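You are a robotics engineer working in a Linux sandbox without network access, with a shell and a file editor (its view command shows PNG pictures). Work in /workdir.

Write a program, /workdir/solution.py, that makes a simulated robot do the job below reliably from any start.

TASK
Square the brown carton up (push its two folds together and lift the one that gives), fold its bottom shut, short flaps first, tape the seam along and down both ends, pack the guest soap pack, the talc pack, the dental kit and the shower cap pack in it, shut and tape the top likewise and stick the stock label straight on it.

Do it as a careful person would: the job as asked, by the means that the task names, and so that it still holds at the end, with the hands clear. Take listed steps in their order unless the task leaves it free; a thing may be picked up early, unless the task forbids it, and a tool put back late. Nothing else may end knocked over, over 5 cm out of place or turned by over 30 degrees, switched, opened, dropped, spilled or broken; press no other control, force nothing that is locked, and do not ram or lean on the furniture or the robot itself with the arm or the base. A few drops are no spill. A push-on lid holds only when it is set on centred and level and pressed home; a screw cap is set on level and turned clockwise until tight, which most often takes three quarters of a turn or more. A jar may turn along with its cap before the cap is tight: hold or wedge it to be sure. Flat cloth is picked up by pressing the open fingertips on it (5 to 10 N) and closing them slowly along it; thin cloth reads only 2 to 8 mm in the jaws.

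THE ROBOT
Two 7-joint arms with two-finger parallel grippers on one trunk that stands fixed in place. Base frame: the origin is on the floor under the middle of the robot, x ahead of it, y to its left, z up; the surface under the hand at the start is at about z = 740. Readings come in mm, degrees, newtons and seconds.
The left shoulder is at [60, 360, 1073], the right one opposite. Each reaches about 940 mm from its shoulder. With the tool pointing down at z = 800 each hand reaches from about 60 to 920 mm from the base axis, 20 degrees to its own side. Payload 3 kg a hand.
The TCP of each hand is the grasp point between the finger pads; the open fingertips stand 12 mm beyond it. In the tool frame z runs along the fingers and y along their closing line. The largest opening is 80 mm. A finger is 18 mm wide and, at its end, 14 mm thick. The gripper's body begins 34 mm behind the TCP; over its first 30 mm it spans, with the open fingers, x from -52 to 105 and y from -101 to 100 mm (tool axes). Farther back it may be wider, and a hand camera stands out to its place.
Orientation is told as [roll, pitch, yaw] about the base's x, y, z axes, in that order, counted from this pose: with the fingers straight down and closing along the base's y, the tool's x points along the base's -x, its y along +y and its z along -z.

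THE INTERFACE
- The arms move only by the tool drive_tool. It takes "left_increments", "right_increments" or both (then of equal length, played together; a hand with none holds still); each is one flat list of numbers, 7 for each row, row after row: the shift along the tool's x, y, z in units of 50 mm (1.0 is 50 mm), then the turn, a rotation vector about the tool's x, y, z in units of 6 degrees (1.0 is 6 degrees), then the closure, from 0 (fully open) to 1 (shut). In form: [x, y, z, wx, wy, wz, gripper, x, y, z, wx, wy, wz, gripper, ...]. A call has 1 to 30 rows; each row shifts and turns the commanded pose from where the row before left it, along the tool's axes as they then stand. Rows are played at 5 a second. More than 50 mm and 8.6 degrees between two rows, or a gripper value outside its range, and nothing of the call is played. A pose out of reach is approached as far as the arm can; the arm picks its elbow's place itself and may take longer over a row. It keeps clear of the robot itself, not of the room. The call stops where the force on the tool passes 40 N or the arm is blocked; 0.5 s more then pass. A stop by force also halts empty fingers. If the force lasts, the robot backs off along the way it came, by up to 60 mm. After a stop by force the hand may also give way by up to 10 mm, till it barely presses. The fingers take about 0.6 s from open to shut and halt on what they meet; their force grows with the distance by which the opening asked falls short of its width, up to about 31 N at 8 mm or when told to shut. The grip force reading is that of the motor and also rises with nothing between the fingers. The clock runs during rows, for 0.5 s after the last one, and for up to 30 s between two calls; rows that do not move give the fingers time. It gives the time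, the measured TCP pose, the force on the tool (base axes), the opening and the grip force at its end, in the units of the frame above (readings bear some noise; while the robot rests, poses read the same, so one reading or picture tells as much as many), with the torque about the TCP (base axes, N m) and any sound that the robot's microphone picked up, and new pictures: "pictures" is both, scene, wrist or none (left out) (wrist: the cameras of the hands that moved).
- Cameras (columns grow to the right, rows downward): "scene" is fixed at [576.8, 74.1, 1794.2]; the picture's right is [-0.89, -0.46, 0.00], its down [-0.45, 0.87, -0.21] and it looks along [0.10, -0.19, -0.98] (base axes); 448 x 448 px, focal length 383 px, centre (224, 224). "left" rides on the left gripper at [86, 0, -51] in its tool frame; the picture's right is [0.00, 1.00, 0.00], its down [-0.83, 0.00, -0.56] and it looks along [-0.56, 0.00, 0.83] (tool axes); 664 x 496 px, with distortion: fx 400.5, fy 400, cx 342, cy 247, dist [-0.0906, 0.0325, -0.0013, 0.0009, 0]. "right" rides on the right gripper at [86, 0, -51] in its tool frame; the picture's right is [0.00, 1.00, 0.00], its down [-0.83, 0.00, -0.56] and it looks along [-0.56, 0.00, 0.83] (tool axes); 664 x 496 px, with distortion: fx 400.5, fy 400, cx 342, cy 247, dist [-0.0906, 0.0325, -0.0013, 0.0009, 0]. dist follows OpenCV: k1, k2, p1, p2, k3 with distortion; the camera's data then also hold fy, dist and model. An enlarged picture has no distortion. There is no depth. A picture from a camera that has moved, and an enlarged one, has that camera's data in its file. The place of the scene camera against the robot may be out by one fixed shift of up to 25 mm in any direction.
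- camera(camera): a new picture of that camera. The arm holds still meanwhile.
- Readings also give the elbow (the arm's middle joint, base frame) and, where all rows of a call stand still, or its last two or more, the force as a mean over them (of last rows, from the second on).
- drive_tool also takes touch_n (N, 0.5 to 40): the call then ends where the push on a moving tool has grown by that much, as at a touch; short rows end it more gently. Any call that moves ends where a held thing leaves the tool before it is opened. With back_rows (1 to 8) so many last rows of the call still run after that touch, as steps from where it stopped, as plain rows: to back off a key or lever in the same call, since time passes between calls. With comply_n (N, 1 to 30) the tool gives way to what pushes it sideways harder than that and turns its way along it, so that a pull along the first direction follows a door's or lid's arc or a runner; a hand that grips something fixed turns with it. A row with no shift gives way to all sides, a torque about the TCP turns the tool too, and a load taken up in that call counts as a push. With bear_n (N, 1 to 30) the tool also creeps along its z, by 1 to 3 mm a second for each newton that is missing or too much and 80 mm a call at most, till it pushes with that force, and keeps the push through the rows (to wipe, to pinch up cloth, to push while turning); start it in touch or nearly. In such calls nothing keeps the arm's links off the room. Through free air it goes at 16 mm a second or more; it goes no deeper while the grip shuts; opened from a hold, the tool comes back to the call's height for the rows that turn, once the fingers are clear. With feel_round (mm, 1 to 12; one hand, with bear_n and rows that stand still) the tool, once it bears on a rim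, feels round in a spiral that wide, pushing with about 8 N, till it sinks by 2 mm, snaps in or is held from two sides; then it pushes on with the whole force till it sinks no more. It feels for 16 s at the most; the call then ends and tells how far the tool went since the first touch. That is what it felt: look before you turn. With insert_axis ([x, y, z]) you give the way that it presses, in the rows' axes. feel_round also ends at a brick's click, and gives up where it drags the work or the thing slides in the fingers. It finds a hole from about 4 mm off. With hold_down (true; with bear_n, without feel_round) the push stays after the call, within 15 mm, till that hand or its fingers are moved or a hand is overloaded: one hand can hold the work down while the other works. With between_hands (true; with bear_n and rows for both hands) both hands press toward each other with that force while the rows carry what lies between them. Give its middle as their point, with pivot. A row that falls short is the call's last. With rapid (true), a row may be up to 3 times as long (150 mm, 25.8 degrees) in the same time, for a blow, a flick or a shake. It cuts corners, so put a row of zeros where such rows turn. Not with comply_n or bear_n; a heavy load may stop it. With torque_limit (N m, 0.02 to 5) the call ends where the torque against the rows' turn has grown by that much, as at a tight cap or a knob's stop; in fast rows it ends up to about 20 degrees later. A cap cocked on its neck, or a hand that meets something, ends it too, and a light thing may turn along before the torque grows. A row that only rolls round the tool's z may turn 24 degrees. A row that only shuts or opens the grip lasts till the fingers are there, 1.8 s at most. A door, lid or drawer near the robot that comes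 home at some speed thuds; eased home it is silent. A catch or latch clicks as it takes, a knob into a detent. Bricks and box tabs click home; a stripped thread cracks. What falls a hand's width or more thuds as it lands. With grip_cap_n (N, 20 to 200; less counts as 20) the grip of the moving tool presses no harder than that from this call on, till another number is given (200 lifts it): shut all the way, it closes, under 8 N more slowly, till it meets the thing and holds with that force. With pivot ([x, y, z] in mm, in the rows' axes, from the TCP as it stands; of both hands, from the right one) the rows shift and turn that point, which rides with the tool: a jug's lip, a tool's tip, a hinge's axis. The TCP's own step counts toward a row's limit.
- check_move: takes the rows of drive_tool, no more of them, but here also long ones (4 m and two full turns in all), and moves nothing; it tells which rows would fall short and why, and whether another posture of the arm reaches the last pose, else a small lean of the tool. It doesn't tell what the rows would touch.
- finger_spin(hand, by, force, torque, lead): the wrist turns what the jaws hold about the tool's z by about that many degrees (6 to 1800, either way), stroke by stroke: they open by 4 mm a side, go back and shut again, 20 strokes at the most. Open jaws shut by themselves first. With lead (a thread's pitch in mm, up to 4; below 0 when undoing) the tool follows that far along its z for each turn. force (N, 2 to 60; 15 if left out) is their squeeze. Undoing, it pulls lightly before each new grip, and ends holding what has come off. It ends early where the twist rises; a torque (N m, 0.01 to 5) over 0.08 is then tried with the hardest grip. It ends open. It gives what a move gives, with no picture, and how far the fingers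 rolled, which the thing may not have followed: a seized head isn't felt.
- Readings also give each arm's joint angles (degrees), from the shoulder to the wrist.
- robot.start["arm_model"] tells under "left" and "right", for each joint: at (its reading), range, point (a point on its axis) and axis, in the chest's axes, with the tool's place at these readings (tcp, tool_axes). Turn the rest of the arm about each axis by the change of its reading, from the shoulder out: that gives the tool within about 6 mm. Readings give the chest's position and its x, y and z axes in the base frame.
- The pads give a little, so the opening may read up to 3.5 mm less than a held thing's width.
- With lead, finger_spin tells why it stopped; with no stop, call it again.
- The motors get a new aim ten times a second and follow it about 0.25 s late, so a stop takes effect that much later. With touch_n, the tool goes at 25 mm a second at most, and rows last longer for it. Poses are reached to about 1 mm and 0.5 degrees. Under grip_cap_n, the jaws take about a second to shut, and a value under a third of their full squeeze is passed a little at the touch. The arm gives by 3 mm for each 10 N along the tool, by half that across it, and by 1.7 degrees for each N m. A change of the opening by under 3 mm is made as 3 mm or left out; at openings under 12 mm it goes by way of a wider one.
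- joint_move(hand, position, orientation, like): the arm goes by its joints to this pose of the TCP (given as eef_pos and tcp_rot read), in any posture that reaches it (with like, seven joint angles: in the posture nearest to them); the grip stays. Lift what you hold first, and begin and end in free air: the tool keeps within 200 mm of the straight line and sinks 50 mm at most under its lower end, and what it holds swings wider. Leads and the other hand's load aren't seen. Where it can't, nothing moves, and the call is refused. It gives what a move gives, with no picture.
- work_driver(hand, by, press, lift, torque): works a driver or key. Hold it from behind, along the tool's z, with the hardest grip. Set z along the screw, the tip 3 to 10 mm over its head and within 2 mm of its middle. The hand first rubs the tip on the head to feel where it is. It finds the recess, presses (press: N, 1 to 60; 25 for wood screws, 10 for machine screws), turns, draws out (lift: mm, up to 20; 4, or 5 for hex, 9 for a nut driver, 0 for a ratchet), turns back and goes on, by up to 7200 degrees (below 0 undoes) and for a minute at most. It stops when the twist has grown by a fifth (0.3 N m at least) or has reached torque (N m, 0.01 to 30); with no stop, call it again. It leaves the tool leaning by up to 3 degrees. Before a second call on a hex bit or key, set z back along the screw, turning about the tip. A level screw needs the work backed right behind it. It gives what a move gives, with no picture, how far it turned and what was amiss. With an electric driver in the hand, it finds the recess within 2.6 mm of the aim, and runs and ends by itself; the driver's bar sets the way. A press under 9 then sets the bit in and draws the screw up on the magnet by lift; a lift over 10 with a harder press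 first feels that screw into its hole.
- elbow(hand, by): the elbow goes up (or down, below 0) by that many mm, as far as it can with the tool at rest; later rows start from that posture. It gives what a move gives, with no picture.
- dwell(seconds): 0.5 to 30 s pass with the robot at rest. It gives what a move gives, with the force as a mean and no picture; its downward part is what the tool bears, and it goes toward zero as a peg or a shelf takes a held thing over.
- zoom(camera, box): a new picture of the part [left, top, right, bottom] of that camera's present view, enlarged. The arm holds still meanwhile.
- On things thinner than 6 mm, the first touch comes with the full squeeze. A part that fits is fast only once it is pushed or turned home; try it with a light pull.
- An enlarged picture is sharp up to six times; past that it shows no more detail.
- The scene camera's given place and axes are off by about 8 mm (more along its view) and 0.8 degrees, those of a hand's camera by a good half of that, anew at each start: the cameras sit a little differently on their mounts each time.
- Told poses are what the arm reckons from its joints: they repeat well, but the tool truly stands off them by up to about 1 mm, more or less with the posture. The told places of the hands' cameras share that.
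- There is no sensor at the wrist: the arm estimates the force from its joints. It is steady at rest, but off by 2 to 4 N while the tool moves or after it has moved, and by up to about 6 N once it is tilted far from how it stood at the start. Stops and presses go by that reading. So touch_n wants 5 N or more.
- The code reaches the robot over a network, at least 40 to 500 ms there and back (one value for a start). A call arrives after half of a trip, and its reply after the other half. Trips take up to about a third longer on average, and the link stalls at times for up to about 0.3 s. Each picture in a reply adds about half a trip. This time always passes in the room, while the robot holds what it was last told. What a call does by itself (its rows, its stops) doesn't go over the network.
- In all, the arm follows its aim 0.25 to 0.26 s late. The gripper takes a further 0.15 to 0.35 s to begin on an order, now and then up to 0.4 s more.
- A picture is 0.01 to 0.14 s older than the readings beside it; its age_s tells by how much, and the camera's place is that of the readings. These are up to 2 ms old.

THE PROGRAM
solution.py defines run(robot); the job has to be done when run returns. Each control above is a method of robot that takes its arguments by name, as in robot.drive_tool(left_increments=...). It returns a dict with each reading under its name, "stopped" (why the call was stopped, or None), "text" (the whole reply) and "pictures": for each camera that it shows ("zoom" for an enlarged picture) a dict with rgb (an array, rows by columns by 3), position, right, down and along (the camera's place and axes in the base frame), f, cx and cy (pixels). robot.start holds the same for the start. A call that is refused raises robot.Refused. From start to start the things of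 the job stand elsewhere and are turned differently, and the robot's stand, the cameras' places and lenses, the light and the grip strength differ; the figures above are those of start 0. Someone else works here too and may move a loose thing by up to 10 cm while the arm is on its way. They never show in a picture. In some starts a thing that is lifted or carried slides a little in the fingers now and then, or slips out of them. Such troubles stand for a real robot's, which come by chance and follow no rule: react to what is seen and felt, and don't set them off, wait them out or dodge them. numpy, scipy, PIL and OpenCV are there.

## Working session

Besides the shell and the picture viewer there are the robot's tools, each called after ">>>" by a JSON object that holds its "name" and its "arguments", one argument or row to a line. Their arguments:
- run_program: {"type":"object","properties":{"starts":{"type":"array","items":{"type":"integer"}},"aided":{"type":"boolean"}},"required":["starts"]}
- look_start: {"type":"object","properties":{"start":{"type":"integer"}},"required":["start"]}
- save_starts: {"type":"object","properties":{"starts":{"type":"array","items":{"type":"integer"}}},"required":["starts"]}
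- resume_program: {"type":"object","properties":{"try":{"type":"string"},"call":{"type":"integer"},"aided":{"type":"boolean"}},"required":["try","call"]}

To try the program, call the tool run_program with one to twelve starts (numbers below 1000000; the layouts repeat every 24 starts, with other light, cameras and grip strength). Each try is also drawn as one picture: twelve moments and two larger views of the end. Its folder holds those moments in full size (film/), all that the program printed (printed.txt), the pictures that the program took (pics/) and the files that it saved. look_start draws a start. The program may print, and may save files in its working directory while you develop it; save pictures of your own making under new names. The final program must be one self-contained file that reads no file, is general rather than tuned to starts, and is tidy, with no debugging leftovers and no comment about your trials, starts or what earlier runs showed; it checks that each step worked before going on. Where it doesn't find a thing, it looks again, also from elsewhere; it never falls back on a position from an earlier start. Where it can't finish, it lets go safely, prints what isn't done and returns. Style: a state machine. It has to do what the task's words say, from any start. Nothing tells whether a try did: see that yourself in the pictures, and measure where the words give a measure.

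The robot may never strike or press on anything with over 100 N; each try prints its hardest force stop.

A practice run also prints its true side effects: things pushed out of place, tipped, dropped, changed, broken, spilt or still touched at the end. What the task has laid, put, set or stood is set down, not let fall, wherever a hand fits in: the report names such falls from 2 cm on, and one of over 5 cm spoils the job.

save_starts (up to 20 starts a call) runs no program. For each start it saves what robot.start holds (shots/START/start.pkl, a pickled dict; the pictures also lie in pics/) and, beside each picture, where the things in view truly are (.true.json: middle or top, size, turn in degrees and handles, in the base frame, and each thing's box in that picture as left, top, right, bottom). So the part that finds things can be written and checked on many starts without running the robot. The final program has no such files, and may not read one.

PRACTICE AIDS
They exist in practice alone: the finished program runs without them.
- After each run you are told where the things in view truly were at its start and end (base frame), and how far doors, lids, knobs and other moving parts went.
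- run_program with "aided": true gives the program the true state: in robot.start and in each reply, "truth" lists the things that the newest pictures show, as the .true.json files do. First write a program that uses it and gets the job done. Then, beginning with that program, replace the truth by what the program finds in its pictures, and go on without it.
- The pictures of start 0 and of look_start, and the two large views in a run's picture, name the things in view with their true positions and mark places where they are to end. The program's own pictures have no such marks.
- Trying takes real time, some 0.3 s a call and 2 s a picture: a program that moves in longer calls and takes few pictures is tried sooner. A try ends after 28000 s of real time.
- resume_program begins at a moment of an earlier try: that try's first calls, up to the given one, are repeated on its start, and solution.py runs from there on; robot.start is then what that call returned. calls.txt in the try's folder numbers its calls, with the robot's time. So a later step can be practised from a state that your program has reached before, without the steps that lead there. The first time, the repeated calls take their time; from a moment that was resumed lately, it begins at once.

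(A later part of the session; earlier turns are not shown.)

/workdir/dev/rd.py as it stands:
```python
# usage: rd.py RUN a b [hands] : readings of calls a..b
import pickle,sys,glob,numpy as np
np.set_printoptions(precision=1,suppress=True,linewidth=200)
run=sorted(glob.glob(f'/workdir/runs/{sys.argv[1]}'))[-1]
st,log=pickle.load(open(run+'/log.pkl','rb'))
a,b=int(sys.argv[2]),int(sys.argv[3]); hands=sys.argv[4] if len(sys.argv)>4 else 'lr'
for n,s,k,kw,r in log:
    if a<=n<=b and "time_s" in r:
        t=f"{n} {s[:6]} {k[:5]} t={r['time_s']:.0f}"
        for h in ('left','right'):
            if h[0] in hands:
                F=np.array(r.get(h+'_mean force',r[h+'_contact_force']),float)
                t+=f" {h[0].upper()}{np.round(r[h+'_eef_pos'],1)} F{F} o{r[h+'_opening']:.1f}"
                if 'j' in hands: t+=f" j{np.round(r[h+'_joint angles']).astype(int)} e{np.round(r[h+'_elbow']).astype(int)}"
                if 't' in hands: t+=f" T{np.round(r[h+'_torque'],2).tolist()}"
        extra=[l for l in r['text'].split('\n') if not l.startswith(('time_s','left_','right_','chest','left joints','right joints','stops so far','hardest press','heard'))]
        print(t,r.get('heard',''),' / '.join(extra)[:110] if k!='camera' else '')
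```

```bash
cd /workdir; python3 dev/rd.py 091_start10 198 218 lrt | sed 's/L\[[^F]*F/LF/; s/o[0-9.]* T\[[^R]*R/ R/' | cut -c1-170;  python3 dev/rd.py 089_start10 199 212 rt | cut -c1-140; python3 dev/rd.py 080_start18 160 172 rt | cut -c1-140
```

```text
198 tape drive t=493 LF[-4.  -1.6 15.2]  R[ 669.4 -149.5 1104.8] F[ 1.5 -0.8 11.1] o22.0 T[-0.31, -0.08, 0.09]  
199 tape drive t=499 LF[-4.3 -2.6 16. ]  R[ 463.7 -148.4 1087.8] F[ 1.  -1.8  2.3] o22.0 T[-0.19, -0.25, 0.08] rip, rip, rip, rip 
200 tape drive t=505 LF[-3.5 -2.4 17.8]  R[ 360.3 -148.1  996.4] F[ 0.5  1.2 -2.1] o22.0 T[-0.33, 0.29, 0.21]  
202 tape drive t=507 LF[-3.5 -2.4 17.8]  R[ 361.2 -148.7  996.4] F[ 0.1  1.3 -1.8] o22.0 T[-0.36, 0.28, 0.09]  
203 tape drive t=509 LF[-3.  -2.6 17.6]  R[ 368.8 -148.7  996.2] F[-1.4 -1.3 -2.9] o22.0 T[-0.26, 0.49, 0.1]  
204 tape drive t=510 LF[-2.5 -2.9 17.4]  R[ 369.7 -148.3  995.9] F[-4.4 -1.2 -1.1] o22.0 T[-0.33, 0.56, 0.04] rip 
205 tape drive t=511 LF[-0.3 -3.8 16.3]  R[ 371.3 -148.2  994. ] F[-5.7 -0.8 -0.9] o22.0 T[-0.35, 0.55, -0.05]  
206 tape drive t=514 LF[-0.5 -3.4 16.3]  R[ 372.6 -148.1  965.5] F[-5.   0.6 -1.4] o22.6 T[-0.19, 0.69, -0.04] rip 
207 tape drive t=516 LF[-0.4 -3.6 16.3]  R[ 373.7 -148.   963.7] F[-5.  -1.2 -1.3] o22.9 T[-0.21, 0.59, 0.02]  
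208 tape drive t=520 LF[-0.8 -3.3 16.5]  R[ 410.1 -148.9 1005.7] F[ 0.5 -0.5 -3.2] o23.2 T[-0.27, 0.24, 0.04]  
209 tape drive t=521 LF[-0.8 -3.3 16.6]  R[ 420.1 -149.  1012.6] F[-0.7  0.5 -3.7] o23.2 T[-0.16, 0.17, -0.1]  
210 tape drive t=523 LF[-0.9 -3.3 16.6]  R[ 429.7 -149.1 1019.2] F[-0.7 -0.8 -3.4] o23.2 T[-0.18, 0.15, -0.06]  
211 tape drive t=524 LF[-1.  -3.5 16.9]  R[ 440.  -149.3 1024.9] F[ 0.6 -0.6 -3.4] o23.2 T[-0.07, 0.25, 0.05]  
212 tape drive t=526 LF[-0.9 -3.5 16.8]  R[ 450.6 -149.7 1029.8] F[-0.4 -1.7 -2.1] o22.9 T[-0.29, 0.3, 0.07]  
213 tape drive t=528 LF[-0.4 -3.7 16.5]  R[ 460.8 -148.7 1035. ] F[-6.5 -0.9  0.1] o22.9 T[-0.03, 0.52, -0.16]  
214 tape drive t=530 LF[-0.8 -3.6 16.8]  R[ 432.  -149.  1034.2] F[ 0.4 -0.6 -3.4] o22.9 T[-0.03, 0.16, 0.17]  
215 tape drive t=532 LF[-2.1 -2.9  1.2]  R[ 432.3 -148.6 1034.1] F[ 1.6 -1.8 -1.6] o22.9 T[-0.34, 0.13, 0.14]  
216 tape drive t=534 LF[-2.1 -2.4 -0.2]  R[ 431.4 -289.9 1034.4] F[ 0.  -0.5 -4.7] o22.9 T[-0.02, 0.24, -0.03] snap 
218 tape drive t=541 LF[-2.7 -0.6  0.5]  R[ 785.1 -572.4  792. ] F[ 0.9 -0.8 -2.5] o22.0 T[-0.1, -0.05, -0.11]  
200 tape drive t=503 R[ 377.9 -144.9 1017.4] F[-0.  -1.8 -2.4] o22.0 T[-0.22, 0.18, 0.06]  
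201 tape drive t=505 R[ 386.1 -145.2 1017.2] F[-0.9 -2.1 -3.5] o22.0 T[-0.05, 0.42, 0.02]  
202 tape drive t=506 R[ 387.3 -144.9 1017.7] F[-2.6 -2.2 -2.7] o22.0 T[-0.06, 0.57, 0.06]  
203 tape drive t=507 R[ 389.8 -145.1 1017.2] F[-3.4 -1.5 -2.5] o22.3 T[-0.06, 0.58, 0.02] rip 
204 tape drive t=509 R[ 390.6 -145.  1017.6] F[-4.  -1.2 -2.3] o22.3 T[-0.03, 0.64, 0.02]  
205 tape drive t=510 R[ 393.2 -145.1 1017.1] F[-3.3 -0.7 -2.1] o22.6 T[-0.16, 0.63, -0.03]  
206 tape drive t=512 R[ 393.9 -145.2  991.4] F[-3.   0.2 -2.1] o22.9 T[-0.18, 0.53, 0.04]  
207 tape drive t=515 R[ 409.5 -145.5 1005.6] F[-1.6 -0.  -2.3] o22.9 T[-0.15, 0.51, -0.08]  
208 tape drive t=516 R[ 418.5 -145.8 1012.6] F[-1.  -0.2 -3.5] o22.9 T[-0.23, 0.19, -0.13]  
209 tape drive t=518 R[ 429.1 -146.6 1019.3] F[ 0.3  0.  -3. ] o22.9 T[-0.22, 0.26, 0.03] snap 
210 tape drive t=520 R[ 399.4 -145.8 1019.4] F[ 0.5 -0.9 -2.6] o22.9 T[-0.24, 0.28, 0.06]  
211 tape drive t=522 R[ 398.9 -145.7 1019.4] F[ 0.7 -0.9 -2.7] o22.9 T[-0.15, 0.26, 0.07]  
212 tape drive t=524 R[ 397.4 -286.3 1018.9] F[-0.5 -1.  -2.8] o22.9 T[-0.24, 0.39, -0.04]  
160 tape drive t=410 R[ 411.8 -128.6 1024.5] F[ 0.9  1.  -4.4] o21.8 T[-0.09, 0.42, 0.13]  
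161 tape drive t=412 R[ 414.2 -128.8 1024.1] F[ 1.4  1.3 -4.6] o21.8 T[0.03, 0.38, 0.18]  
162 tape drive t=413 R[ 415.6 -128.8 1023.8] F[-1.4  1.1 -2.7] o21.8 T[-0.16, 0.68, 0.06]  
163 tape drive t=414 R[ 417.1 -129.  1024.1] F[-2.6  1.2 -3.5] o21.8 T[0.0, 0.72, 0.06] rip 
164 tape drive t=416 R[ 418.3 -129.2 1024.2] F[-4.8  1.7 -4.4] o21.8 T[0.15, 0.79, -0.06]  
165 tape drive t=418 R[ 418.7 -128.8  997.8] F[-4.5  1.8 -1.2] o21.8 T[-0.21, 0.92, -0.02] rip 
166 tape drive t=421 R[ 435.  -130.8 1012.6] F[-3.9  2.7 -4.8] o21.8 T[0.12, 0.94, -0.14]  
167 tape drive t=423 R[ 445.2 -132.1 1020.4] F[-3.5  1.6 -4.1] o21.8 T[0.01, 0.97, -0.03]  
168 tape drive t=425 R[ 455.5 -133.  1027.1] F[-2.6  1.9 -4. ] o21.8 T[0.0, 0.92, 0.01] snap 
169 tape drive t=426 R[ 425.4 -130.  1027.7] F[ 1.8  1.1 -4.6] o21.8 T[-0.08, 0.49, 0.14]  
170 tape drive t=429 R[ 425.7 -129.5 1027.7] F[ 1.9 -0.4 -5. ] o21.8 T[-0.08, 0.47, 0.14]  
171 tape drive t=431 R[ 409.8 -269.2 1027.7] F[ 2.1  0.3 -6. ] o21.8 T[0.06, 0.41, 0.19]  
172 tape drive t=437 R[ 800.  -681.3  787.6] F[ 1.4 -0.1 -5.3] o21.8 T[-0.33, 0.41, 0.06]  
```

```bash
cd /workdir; wc -l src/*.py; cat src/f_job.py
```

```text
  113 src/a_geometry.py
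  153 src/b_view.py
  190 src/c_find.py
  155 src/d_arms.py
  284 src/e_plan.py
  930 src/f_job.py
 1825 total


# ---------------------------------------------------------------- the job

def lookout(x, y, z, pitch, yaw):
    return pose([x, y, z], turn(EZ, yaw) @ turn(EY, pitch) @ DOWN)


LOOKOUTS = [{"left": lookout(480, 120, 1130, 8, 0), "right": lookout(480, -480, 1130, 8, 0)},
            {"left": lookout(560, 260, 1100, 0, -90), "right": lookout(560, -620, 1100, 0, 90)},
            {"left": lookout(760, 160, 1080, -8, -90), "right": lookout(760, -440, 1080, -8, 90)},
            {"left": lookout(480, 300, 1130, 8, 0), "right": lookout(620, -600, 1100, 0, 0)},
            {"left": lookout(620, 0, 1100, 0, 0), "right": lookout(400, -560, 1080, 8, 0)}]
SURE = {"pack": 0.55, "tape gun": 0.55, "label feeder": 0.55, "carton": 0.35, "label": 0.55, "handle": 0.45}
# For each pack: its place across the open carton, the hand's roll there, and the height on which it comes to lie.
PACKING = {"talc pack": (48, 28, 20), "guest soap pack": (-12, -5, 11),
           "shower cap pack": (-4, 0, 40), "dental kit": (-2, 0, 67)}
QUARTER_TURN = pose([0, 0, 0], turn(EZ, -90))
LABEL_HAND = axes([cos(42), 0, -sin(42)], EY)
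LABEL_HEIGHT = 75
LABEL_LINE = 36
STEPS = ["square the carton", "shut and tape the bottom", *(f"pack the {name}" for name in PACKS),
         "shut and tape the top", "stick the label on"]
# Where to go on after a state has failed and the hands have let go. Any other state begins again.
AFTER_TROUBLE = {"square": "size_up", "set_walls": "size_up", "stand_up": "check_standing",
                 "fold_short": "check_short_flaps", "turn_carton": "check_place", "fold_long": "check_place",
                 "take_gun": "check_gun", "tape": "check_gun", "fetch_gun": "check_gun", "rake_gun": "check_gun",
                 "turn_gun_over": "check_gun", "flip": "check_flip", "splay": "check_splay",
                 "pack": "check_pack", "take_label": "check_label", "lay_label": "check_label",
                 "smooth_label": "check_label"}
MOST_VISITS = collections.defaultdict(lambda: 6, clear_space=20, pack=12, check_pack=12, check_gun=14, recover=8)


def flap_point(hand, half, hinge, angle, radius, offset):
    """A point beside the flap on this hand's side: angle is inward from upright, offset is off the outer face."""
    return np.array([0, SIDE[hand] * (half - radius * sin(angle) + offset * cos(angle)),
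                     hinge + radius * cos(angle) + offset * sin(angle)])


def backstop(lean, bite, height):
    """The left hand with its fingertips at the flat carton's left fold."""
    return tip_pose([0, 109 - bite, 1.5 + 18 * sin(lean) + height], inward("left", lean, EY), [-9, 0, 12.5])


class Job:
    """The state machine. A state does or checks one step, and returns the name of the next state."""

    def __init__(self, robot):
        self.robot, self.arms = robot, Arms(robot)
        self.table = self.carton = self.gun_place = self.grip = self.failed = None
        self.shape, self.wall_angle, self.squeeze = "flat", 0, 29
        self.bottom_up = self.across = True
        self.lifted = self.tape_ran = self.smoothed = False
        self.held = {}
        self.moves = 0
        self.to_do = list(STEPS)

    def run(self, state="survey"):
        visits = collections.Counter()
        while state != "done":
            visits[state, len(self.to_do)] += 1
            if visits[state, len(self.to_do)] > MOST_VISITS[state]:
                state = "give_up"
            try:
                state = getattr(self, state)()
            except (Trouble, self.robot.Refused) as trouble:
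                print(f"Trouble in {state}: {trouble}")
                self.failed = self.failed if state == "recover" else state
                state = "recover"

    def tick(self, step):
        self.to_do = [other for other in self.to_do if other != step]

    # ------------------------------------------------------------ when a step fails

    def let_go(self, hand):
        """Sets down what the hand holds, opens it and draws it back into free air."""
        arms = self.arms
        arms.aim = {each: arms.at(each) if each == hand else arms.aim[each] for each in HANDS}
        if self.lifted:
            self.lifted = False
            arms.go({each: raised(arms.aim[each], -110) for each in HANDS}, step=5, touch_n=8)
        if hand in self.held and arms.opening(hand) > 12:
            arms.travel({hand: raised(arms.aim[hand], max(110, TABLE + 240 - arms.aim[hand][2, 3]))}, step=15)
            self.cross_over(hand, raised(self.held[hand][0], 40))
            self.set_down(hand, *self.held[hand])
        self.held.pop(hand, None)
        arms.jaws(min(80, arms.opening(hand) + 12), hand)
        arms.travel({hand: arms.aim[hand] @ pose(-20 * EZ)}, step=8)
        self.rise(hand)

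    def recover(self):
        self.let_go("right")
        self.let_go("left")
        return AFTER_TROUBLE.get(self.failed, self.failed)

    def give_up(self):
        for hand in reversed(HANDS):
            with contextlib.suppress(Trouble, self.robot.Refused):
                self.let_go(hand)
        print("Not done:", "; ".join(self.to_do))
        return "done"

    # ------------------------------------------------------------ moves that several steps share

    @property
    def rim(self):
        return 179 if self.bottom_up else 105

    def side_hinges(self, across):
        """How far from the middle, and how high, the upper flaps on the left and right are hinged."""
        return (112, self.rim - 6) if across else (77, self.rim - 2)

    def carton_box(self):
        if self.shape == "flat":
            return self.carton, (-127, 127), (-260, 110), (-50, 11)
        if self.across:
            return open_carton_box(self.carton)
        return self.carton, (-114, 114), (-79, 79), (-50, self.rim + 45)

    def both(self, function, *arguments):
        """Goals for both hands in the carton's frame: function(hand, *values) for each set of values."""
        return {hand: [self.carton @ function(hand, *values) for values in arguments] for hand in HANDS}

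    def between_hands(self):
        """How hard the hands press on what lies between them."""
        return (self.arms.force("left") - self.arms.force("right")) @ self.carton[:3, 1] / 2

    def rise(self, *hands):
        aim = self.arms.aim
        self.arms.travel({hand: raised(aim[hand], lack(aim[hand][2, 3], TABLE + 290)) for hand in hands})

    def make_way(self):
        """Takes the right arm aside, so that the left one can reach over the carton."""
        self.arms.travel({"right": self.carton @ pose([0, -330, 316], inward("right", 0, -EY))})
        self.arms.settle("right", 70)

    def cross_over(self, hand, goal, **options):
        """Takes a hand to a goal by way of a height at which it clears all that stands on the table."""
        height = TABLE + (135 if self.shape == "flat" else 235 if hand == "left" else 280)
        start = self.arms.aim[hand]
        vias = [raised(T, lack(T[2, 3], height)) for T in (start, goal)]
        upright = distance(start[None, :3, 3], goal) < 30 and gap(start, goal)[1] < 15
        self.arms.travel({hand: goal if upright else vias + [goal]}, **options)

    def pick(self, hand, grasp, opening, width, name, shut_to=0):
        """Comes down on a thing of this width and shuts the fingers on it."""
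        arms = self.arms
        arms.go({hand: raised(grasp, 40)}, step=25, jaws=opening, rest=1)
        if arms.go({hand: grasp}, step=8, touch_n=12):
            raise Trouble(f"the fingers met something beside the {name}")
        arms.jaws(shut_to, hand)
        if abs(arms.opening(hand) + 1.5 - width) > 6:
            raise Trouble(f"the {name} is not in the fingers")
        self.held[hand] = grasp, width

    def set_down(self, hand, goal, width):
        arms = self.arms
        arms.go({hand: raised(goal, 22)}, step=20)
        arms.go({hand: raised(goal, -4)}, step=4, touch_n=7)
        arms.jaws(max(50, width + 9) if hand == "right" else width + 9, hand)
        del self.held[hand]
        arms.travel({hand: raised(goal, 60)}, step=20)

    # ------------------------------------------------------------ looking

    def search(self, kind, finder, views, *hands):
        """Finds a thing in these views, or else in views that these hands take from other places."""
        for poses in LOOKOUTS + [None]:
            *found, score = finder(views)
            if score > SURE[kind]:
                return found
            if poses is None:
                raise Trouble(f"the {kind} is not to be found")
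            self.rise(*hands)
            self.arms.travel({hand: poses[hand] for hand in hands}, jaws=80)
            views = self.arms.look(*hands)

    def survey(self):
        """Sets the cameras right, finds the table's edges and all things on it, and chooses the places for the work."""
        arms = self.arms
        pictures = {hand: [] for hand in HANDS}
        for poses in LOOKOUTS[:2]:
            arms.travel(poses, jaws=80)
            for hand in HANDS:
                pictures[hand].append(arms.picture(hand))

        def views_of(*hands):
            return [arms.view(hand, picture) for hand in hands for picture in pictures[hand]]

        def find(kind, finder, *details):
            return self.search(kind, lambda others: finder(others, table.front, *details), views, *HANDS)

        for hand in HANDS:
            arms.mount[hand], arms.table_tone[hand] = find_mount(pictures[hand]), 0.0
            arms.table_tone[hand] = find_table_tone(views_of(hand))
        views = views_of(*HANDS)
        front = 280 + find_table_edge(views, np.array([280, -650, TABLE]), EX, 950)
        left_end = 600 - find_table_edge(views, np.array([front + 20, 600, TABLE]), -EY, 300)
        table = self.table = Table(front, left_end)
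        self.carton, = find("carton", find_flat_carton)
        table.gun = self.gun_place = find("tape gun", find_gun)[0]
        table.feeder, = find("label feeder", find_feeder)
        table.packs = {name: tuple(find("pack", find_pack, name)) for name in PACKS}
        models = [(FLAT_CARTON, self.carton), (GUN, table.gun)]
        models += [(pack_model(name, size), frame) for name, (frame, size) in table.packs.items()]
        for hand in HANDS:
            arms.mount[hand] = arms.mount[hand] @ find_squint(sightings(views_of(hand), models))
        table.choose_places(self.carton)
        return "clear_space"

    def watch_carton(self):
        """Brings the hands to where their cameras see the carton from its two sides, and takes their pictures."""
        def hand_at(hand):
            middle = -75 if self.shape == "flat" else 0
            return pose([0, middle + SIDE[hand] * 206, 316], inward(hand, 11, SIDE[hand] * EY))

        self.arms.travel(self.both(hand_at, ()), jaws=80)
        self.arms.settle("left", 50)
        return self.arms.look(*HANDS)

    def fit_carton(self, views):
        """The carton's frame, the angle of its walls and the score, in the shapes that it can have now."""
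        if self.shape in ("open", "shut"):
            models = {90: [(["card"], block(*((157, 227) if self.across else (227, 157)), self.rim))]}
        else:
            models = {angle: tube_model(angle) for angle in ([0] if self.shape == "flat" else WALL_ANGLES)}
        fits = []
        for (angle, model), (reach, swing, doubt) in itertools.product(models.items(), ((18, 8, 0), (120, 24, 0.05))):
            frame, score = fit(views, model, [self.carton], reach, swing, self.shape == "open")
            fits.append((frame, angle, score - doubt))
        return max(fits, key=lambda found: found[-1])

    def find_carton(self):
        """Measures where the carton is, and returns the left and the right camera's view of it."""
        for _ in range(3):
            views = self.watch_carton()
            frame, self.wall_angle = self.search("carton", self.fit_carton, views, *HANDS)
            moved, self.carton = gap(frame, self.carton)[0], frame
            if moved < 30:
                break
        return views

    def flap_edges(self, views, low, high):
        """How plainly the flaps on the left and right both show their free edges at an angle in this range."""
        half, hinge = self.side_hinges(self.across)
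        edge = Edges([[(-60, 0, 0), (60, 0, 0)]])
        strengths = []
        for hand, view in zip(HANDS, views):
            middles = np.array([flap_point(hand, half, hinge, angle, 74, 0) for angle in range(low, high + 1, 2)])
            step, _ = view.steps(apply(self.carton, middles[:, None] + edge.points), self.carton[:3, 0], 3)
            strengths.append(np.median(np.linalg.norm(step, axis=-1), axis=1).max())
        return min(strengths)

    def shows(self, views, colour, xs, ys, height):
        """The share of a level patch in the carton's frame that shows this colour."""
        points = grid(np.linspace(*xs, 30), np.linspace(*ys, 30), [height])
        return colour_share(views, apply(self.carton, points), colour)

    # ------------------------------------------------------------ packs

    def approach_pack(self, name, plan):
        """Brings the left hand over a pack and looks at it from there, till it lies where plan() took it to be."""
        arms, table = self.arms, self.table
        for _ in range(4):
            frame, size = table.packs[name]
            steps = plan()
            if steps is None:
                return None
            self.cross_over("left", raised(frame @ steps[0], 110), jaws=80)
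            seen, lying = self.search("pack", lambda views: find_pack(views, table.front, name, frame),
                                      arms.look("left"), "left")
            half_turns = round(wrap(yaw_of(seen) - yaw_of(frame)) / 180)
            seen = seen @ pose([0, 0, 0], turn(EZ, 180 * half_turns))
            table.packs[name] = seen, lying
            above = gap(arms.aim["left"], raised(frame @ steps[0], 110))[0] < 60
            if above and lying == size and max(gap(seen, frame)) < 10:
                return steps
        raise Trouble(f"the {name} does not lie still")

    def take_pack(self, name, grasp, opening):
        frame, size = self.table.packs[name]
        self.pick("left", frame @ grasp, opening, size[1], name)

    def park(self, name):
        """Carries a pack to a free place, if it can be grasped. Tells whether it could."""
        table = self.table
        steps = self.approach_pack(name, lambda: table.parking(name, self.carton_box()))
        if steps:
            grasp, opening, place = steps
            size = table.packs[name][1]
            self.take_pack(name, grasp, opening)
            self.cross_over("left", raised(place @ grasp, 40))
            self.set_down("left", place @ grasp, size[1])
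            table.packs[name] = place, size
        return bool(steps)

    def slide(self, name):
< truncated lines 307-631 >
...-------------- tape

    def look_at_gun(self):
        """Brings the right hand over the gun and looks at it from there, till it lies where it was taken to be."""
        arms, table = self.arms, self.table
        for _ in range(4):
            hover = lookout(table.gun[0, 3] - 50, table.gun[1, 3], TABLE + 250, 0, 0)
            self.cross_over("right", hover, jaws=80)
            hover = arms.aim["right"]
            seen, table.gun_upturned = self.search(
                "tape gun", lambda views: find_gun(views, table.front, table.gun), arms.look("right"), "right")
            moved, table.gun = gap(seen, table.gun)[0], seen
            if moved < 60 and arms.aim["right"] is hover:
                return

    def grasp_gun(self, grasp, shut_to=0):
        self.arms.travel({"right": raised(grasp, 200)})
        self.pick("right", grasp, 56, 23.5, "gun's handle", shut_to)

    def take_gun(self):
        """Takes the gun by its handle, with a finger against the roll: so it does not twist in the grip."""
        arms, table, rested, self.tape_ran = self.arms, self.table, self.table.gun, False
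        self.look_at_gun()
        steps = table.fetching(table.gun, self.carton_box())
        if table.gun_upturned or steps is None or gap(steps[0], gun_grasp())[1] > 90:
            raise Trouble("the tape gun cannot be taken as it lies")
        if max(gap(table.gun, rested)) > 15:
            self.gun_place = table.gun
        self.grasp_gun(table.gun @ steps[0])
        self.grip = shifted(steps[0], 9.5 * EX)
        arms.jaws(27, "right")
        arms.go({"right": table.gun @ shifted(self.grip, 5 * EX)}, step=3, rest=1)
        arms.jaws(0, "right")
        return "tape"

    def station(self, gun):
        """A frame of the lying gun as the arguments of gun_pose."""
        local = inverse(self.carton) @ gun
        x, y, z = apply(local, ROLLER)
        return x, z, -yaw_of(local), y, 0

    def swing(self, *stations):
        """Carries the gun through these stations, low over the table and clear of the board and the carton."""
        shape, way = np.vstack([GUN_SHAPE, apply(self.grip, HAND_SHAPE)]), []
        for station in np.vstack([np.linspace(a, b, 16) for a, b in zip(stations, stations[1:])]):
            T = self.carton @ gun_pose(*station)
            T = raised(T, lack(apply(T, shape)[:, 2].min(), TABLE + 18))
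            T = shifted(T, -lack(room(apply(T, shape), *self.table.board), 4) * EX)
            while room(apply(T, shape), *self.carton_box()) < 10:
                T = shifted(T, -5 * self.carton[:3, 1])
            way.append(T @ self.grip)
        self.arms.travel({"right": way})

    def measure_grip(self):
        """Looks how the gun truly sits in the fingers: its own weight and each push may shift it there."""
        arms = self.arms
        slip, score = find_slip(arms.look("right")[0], arms.at("right") @ inverse(self.grip))
        if score > SURE["handle"]:
            self.grip = inverse(slip) @ self.grip
            self.held["right"] = self.table.gun @ self.grip, 23.5

    def weak_grip(self):
        return self.arms.now["right_grip_force"] < 28

    def roller(self, x, height, pitch):
        return self.carton @ gun_pose(x, self.rim + height, pitch) @ self.grip

    def roll(self, *stations, step):
        self.arms.go({"right": [self.roller(*station) for station in stations]}, step=step, spin=3, rest=2)

    def tape_wall(self, end, pitch, first, last):
        """Rolls the tape onto the far (1) or near (-1) end wall, from one height to another, and tells the last x.

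        The tape is heard as it sticks. In a weak grip the gun twists under the push, so the hand has to go farther.
        """
        arms = self.arms

        def push(depth, height):
            """Aims the roller so deep into the wall, and tells how often the tape was heard meanwhile."""
            earlier = arms.heard.count("rip")
            self.roll((end * (124 - depth), height, pitch + end * max(depth, 0) / 3), step=3)
            return arms.heard.count("rip") - earlier

        self.measure_grip()
        push(-10, first)
        idle, give = arms.force("left"), 4 if self.weak_grip() else 0
        touch = next((depth for depth in range(-2, 23, 2) if push(depth, first)), None)
        if touch is None:
            raise Trouble("the tape does not stick to the carton")
        for depth in range(touch + 2, touch + 5 + give, 2):
            push(depth, first)
            if end * (idle - arms.force("left")) @ self.carton[:3, 0] > 2:
                break
        for depth in range(depth + give, depth + give + 11, 2):
            if push(depth, last):
                push(depth + give / 2, last)
                return end * (124 - depth)
        raise Trouble("the tape does not run along the wall")

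    def tape(self):
        """Rolls the tape up the far end, along the seam and down the near end, and cuts it there."""
        arms, roller, roll = self.arms, self.roller, self.roll

        def side_hold(height):
            return self.carton @ tip_pose([21, 55, self.rim + height], inward("left", 45, EY), [0, 0, 4])

        self.swing(self.station(self.table.gun), (150, 0, 90, -390, 30), (145, self.rim - LEG, 90, -125, 90))
        arms.travel({"right": roller(140, -LEG, 90)}, step=30)
        self.tape_wall(1, 90, -LEG, -18)
        arms.heard = ""
        roll((134, -18, 90), (134, 8, 90), (122, 20, 85), (104, 20, 80), step=6)
        self.measure_grip()
        top = -arms.press("right", lambda depth: roller(104, -depth, 80), -EZ, 11, 2.2, -18, 4)
        roll((31, top, 80), step=8)
        start = arms.aim["left"]
        arms.go({"left": [shifted(start, (-10, 0, 40)), shifted(start, (-10, 150, 80)),
                          shifted(side_hold(39), (0, 40, 20)), side_hold(24)]}, jaws=80)
        arms.press("left", lambda depth: side_hold(-depth), -EZ, 12, 4, -15, 2)
        roll((-19, top, 75), (-60, top, 65), (-102, top + 1, 55), step=8)
        pitches = (24, 28, 33, 38) if self.weak_grip() else (33, 38)
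        pitch = min(pitches, key=lambda pitch: cramping(self.carton, self.rim, pitch))
        roll((-106, 19, 48), (-124, 17, 38), (-135, 2, max(33, pitch)), (-135, -21, pitch), step=6)
        wall = self.tape_wall(-1, pitch, -21, -LEG)
        in_one_piece, arms.heard = "snap" not in arms.heard, ""
        for pitch in range(40, 61, 4):
            roll((wall, -LEG, pitch), step=4)
            if "snap" in arms.heard:
                self.tape_ran = in_one_piece
                break
        roll((-148, -LEG, pitch), step=8)
        arms.travel({"left": [raised(arms.aim["left"], 40), shifted(arms.aim["left"], (0, 170, 110))]})
        beside = -148, self.rim - LEG, pitch, -140, 90
        arms.travel({"right": self.carton @ gun_pose(*beside) @ self.grip}, step=30)
        self.measure_grip()
        self.swing(beside, self.station(self.table.gun))
        self.set_down("right", self.table.gun @ self.grip, 23.5)
        return "check_gun"

    def check_gun(self):
        """Looks whether the gun lies in its place, and if not, how to get it there."""
        table = self.table
        try:
            self.look_at_gun()
        except Trouble:
            return "rake_gun"
        length, angle = gap(table.gun, self.gun_place)
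        if length < 25 and angle < 15 and not table.gun_upturned:
            return "check_tape"
        if table.gun_room([table.gun], self.carton_box()) < 5:
            return "rake_gun"
        return "turn_gun_over" if table.gun_upturned else "fetch_gun"

    def fetch_gun(self):
        """Carries a gun that has fallen back to its place; just over the table, if nothing is in the way."""
        table = self.table
        steps = table.fetching(self.gun_place, self.carton_box())
        if steps is None:
            return "rake_gun"
        grip, goal = steps
        start, end = table.gun @ grip, goal @ grip
        way = glide(start, end, "right")
        free = table.gun_room([way(share) @ inverse(grip) for share in np.linspace(0, 1, 20)], self.carton_box()) > 5
        self.grasp_gun(start)
        self.arms.travel({"right": [raised(T, 18 if free else self.rim + 70) for T in (start, end)]}, step=25)
        self.set_down("right", end, 23.5)
        table.gun = goal
        return "check_gun"

    def turn_gun_over(self):
        """Turns the gun end over end by its handle, which pivots in a light grip while the nose rests on the table."""
        arms, table = self.arms, self.table
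        steps = table.turning_over(self.gun_place, self.carton_box())
        if steps is None:
            return "rake_gun"
        up, over, down = steps
        self.grasp_gun(up[0], 19.5)
        arms.go({"right": up}, step=20)
        arms.jaws(0, "right")
        table.gun = self.gun_place
        arms.go({"right": over[:2]}, step=20, spin=6, exact=False)
        arms.go({"right": over[2]}, step=8)
        arms.jaws(19.5, "right")
        arms.go({"right": down}, step=20)
        arms.jaws(56, "right")
        del self.held["right"]
        arms.travel({"right": raised(down[-1], 100)})
        return "check_gun"

    def rake_gun(self):
        """Draws a gun that lies hemmed in, or leans on something, into the open with the fingertips on its roll."""
        arms, table = self.arms, self.table
        self.rise(*HANDS)
        views = self.find_carton()
        for poses in LOOKOUTS[:3]:
            arms.travel(poses)
            views += arms.look(*HANDS)
        spots = grid(np.arange(table.front, table.front + 520, 8), np.arange(-900, 200, 8), [0])
        roll = find_roll(views, spots + np.outer(np.arange(15, 250, 8) + TABLE, EZ)[:, None])
        steps = None if roll is None else table.raking(roll + 20 * EZ, self.carton_box())
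        if steps is None:
            raise Trouble("the gun's roll is out of sight or out of reach")
        self.cross_over("right", raised(steps[0], 60), jaws=0)
        if not arms.go({"right": raised(steps[0], TABLE - 10 - roll[2])}, step=5, touch_n=8):
            raise Trouble("the fingers have missed the gun's roll")
        side = self.carton[1, 3]
        spots = [(roll[0], min(roll[1], side - 260)), (table.front + 130, max(-700, min(roll[1] - 120, side - 400)))]
        way = [shifted(arms.aim["right"], (x - roll[0], y - roll[1], 0)) for x, y in spots]
        arms.go({"right": way}, step=10, exact=False, bear_n=9)
        arms.aim["right"] = arms.at("right")
        self.rise("right")
        table.gun = on_table(*spots[1], -90)
        return "check_gun"

    def check_tape(self):
        self.shape = "shut" if self.tape_ran and not self.bottom_up else "open"
        views = self.find_carton()
        if not self.tape_ran or self.shows(views, "orange", (-105, 105), (-8, 8), self.rim) < 0.75:
            return "fold_long"
        self.tick("shut and tape the bottom" if self.bottom_up else "shut and tape the top")
        return "flip" if self.bottom_up else "take_label"

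    # ------------------------------------------------------------ label

    def take_label(self):
        """Peels the label off the feeder by its free end."""
        arms, table = self.arms, self.table
        self.make_way()

        def at_feeder(*stations):
            return {"left": [table.feeder @ pose([x, 0, LABEL_HEIGHT + z], LABEL_HAND) for x, z in stations]}

        for _ in range(4):
            arms.travel(at_feeder((-120, 150), (-120, 70)), jaws=80)
            hover = arms.aim["left"]
            seen, = self.search("label feeder", lambda views: find_feeder(views, table.front, table.feeder),
                                arms.look("left"), "left")
            moved, table.feeder = max(gap(seen, table.feeder)), seen
            if moved < 15 and arms.aim["left"] is hover:
                break
        arms.go(at_feeder((-80, 4)), step=20, jaws=36)
        if arms.go(at_feeder((-54, 4)), step=8, rest=1, touch_n=10):
            raise Trouble("the fingers met something in front of the label")
        arms.go(at_feeder((-48, 14)), step=3, jaws=16, rest=1)
        arms.go(at_feeder((-41, 19)), step=3, rest=1)
        arms.jaws(0, "left")
        arms.travel(at_feeder((-36, 30), (-28, 45), (-15, 65), (0, 85), (0, 110), (-20, 150)), step=6)
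        arms.travel(at_feeder((-100, 150)), step=15)
        bed = apply(table.feeder, grid(range(0, 50, 3), range(-10, 35, 3), [LABEL_HEIGHT]))
        if colour_share(arms.look("left"), bed, "white", "light") > 0.7:
            raise Trouble("the label is still on the feeder")
        return "lay_label"

    def lay_label(self):
        """Bends the label onto the carton beside the seam; the right hand holds it there while the left lets go."""
        arms = self.arms

        def at_carton(*stations):
            return {"left": [self.carton @ pose([x, LABEL_LINE, self.rim + 1.5 + z], LABEL_HAND) for x, z in stations]}

        def thumb(height, away=0):
            rotation = turn(EZ, 20) @ inward("right", 50, EZ)
            return self.carton @ tip_pose([34, LABEL_LINE - 15 - away, self.rim + height], rotation, [-9, 0, 12.5])

        arms.travel(at_carton((-5, 130)), step=25)
        arms.go(at_carton((-5, 82), (-12, 70), (-22, 55), (-31, 38), (-37, 27)), step=4, rest=2)
        arms.travel({"right": [thumb(120, 120), thumb(25, 40), thumb(15)]}, jaws=6)
        arms.press("right", lambda depth: thumb(-depth), -EZ, 9, 4, -6, 8)
        arms.go(at_carton((-35, 27)), jaws=9, rest=3)
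        arms.go(at_carton((-50, 27)), step=3, rest=2)
        arms.go(at_carton((-85, 30)), step=5)
        arms.travel(at_carton((-85, 120)))
        arms.travel({"right": [thumb(25), thumb(150, 150)]})
        return "smooth_label"

    def smooth_label(self):
        """Presses the label down with the fingertips, from end to end."""
        arms = self.arms

        def tips(x, height):
            rotation = axes([sin(12), 0, -cos(12)], -EX)
            return self.carton @ tip_pose([x, LABEL_LINE, self.rim + height], rotation, [9, 0, 12.5])

        self.make_way()
        arms.travel({"left": tips(40, 60)}, jaws=26)
        depth = arms.press("left", lambda depth: tips(40, -depth), -EZ, 8, 3, -8, 8)
        arms.go({"left": [tips(x, height) for x in (20, 0, -20, -42) for height in (6, -depth, -depth, 6)]}, step=3.5)
        arms.travel({"left": tips(-42, 100)})
        self.smoothed = True
        return "check_label"

    def check_label(self):
        views = self.find_carton()
        label = [(["white"], grid((-57, 57), (-38, 38), [self.rim]))]
        frame, score = fit(views, label, [self.carton @ pose(LABEL_LINE * EY)], 30, 20)
        if score < SURE["label"]:
            self.smoothed = False
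            return "take_label"
        if not self.smoothed:
            return "smooth_label"
        if gap(frame, self.carton)[1] > 8:
            print("The label is stuck on askew.")
            return "give_up"
        self.tick("stick the label on")
        return "done"


def run(robot):
    Job(robot).run()
```

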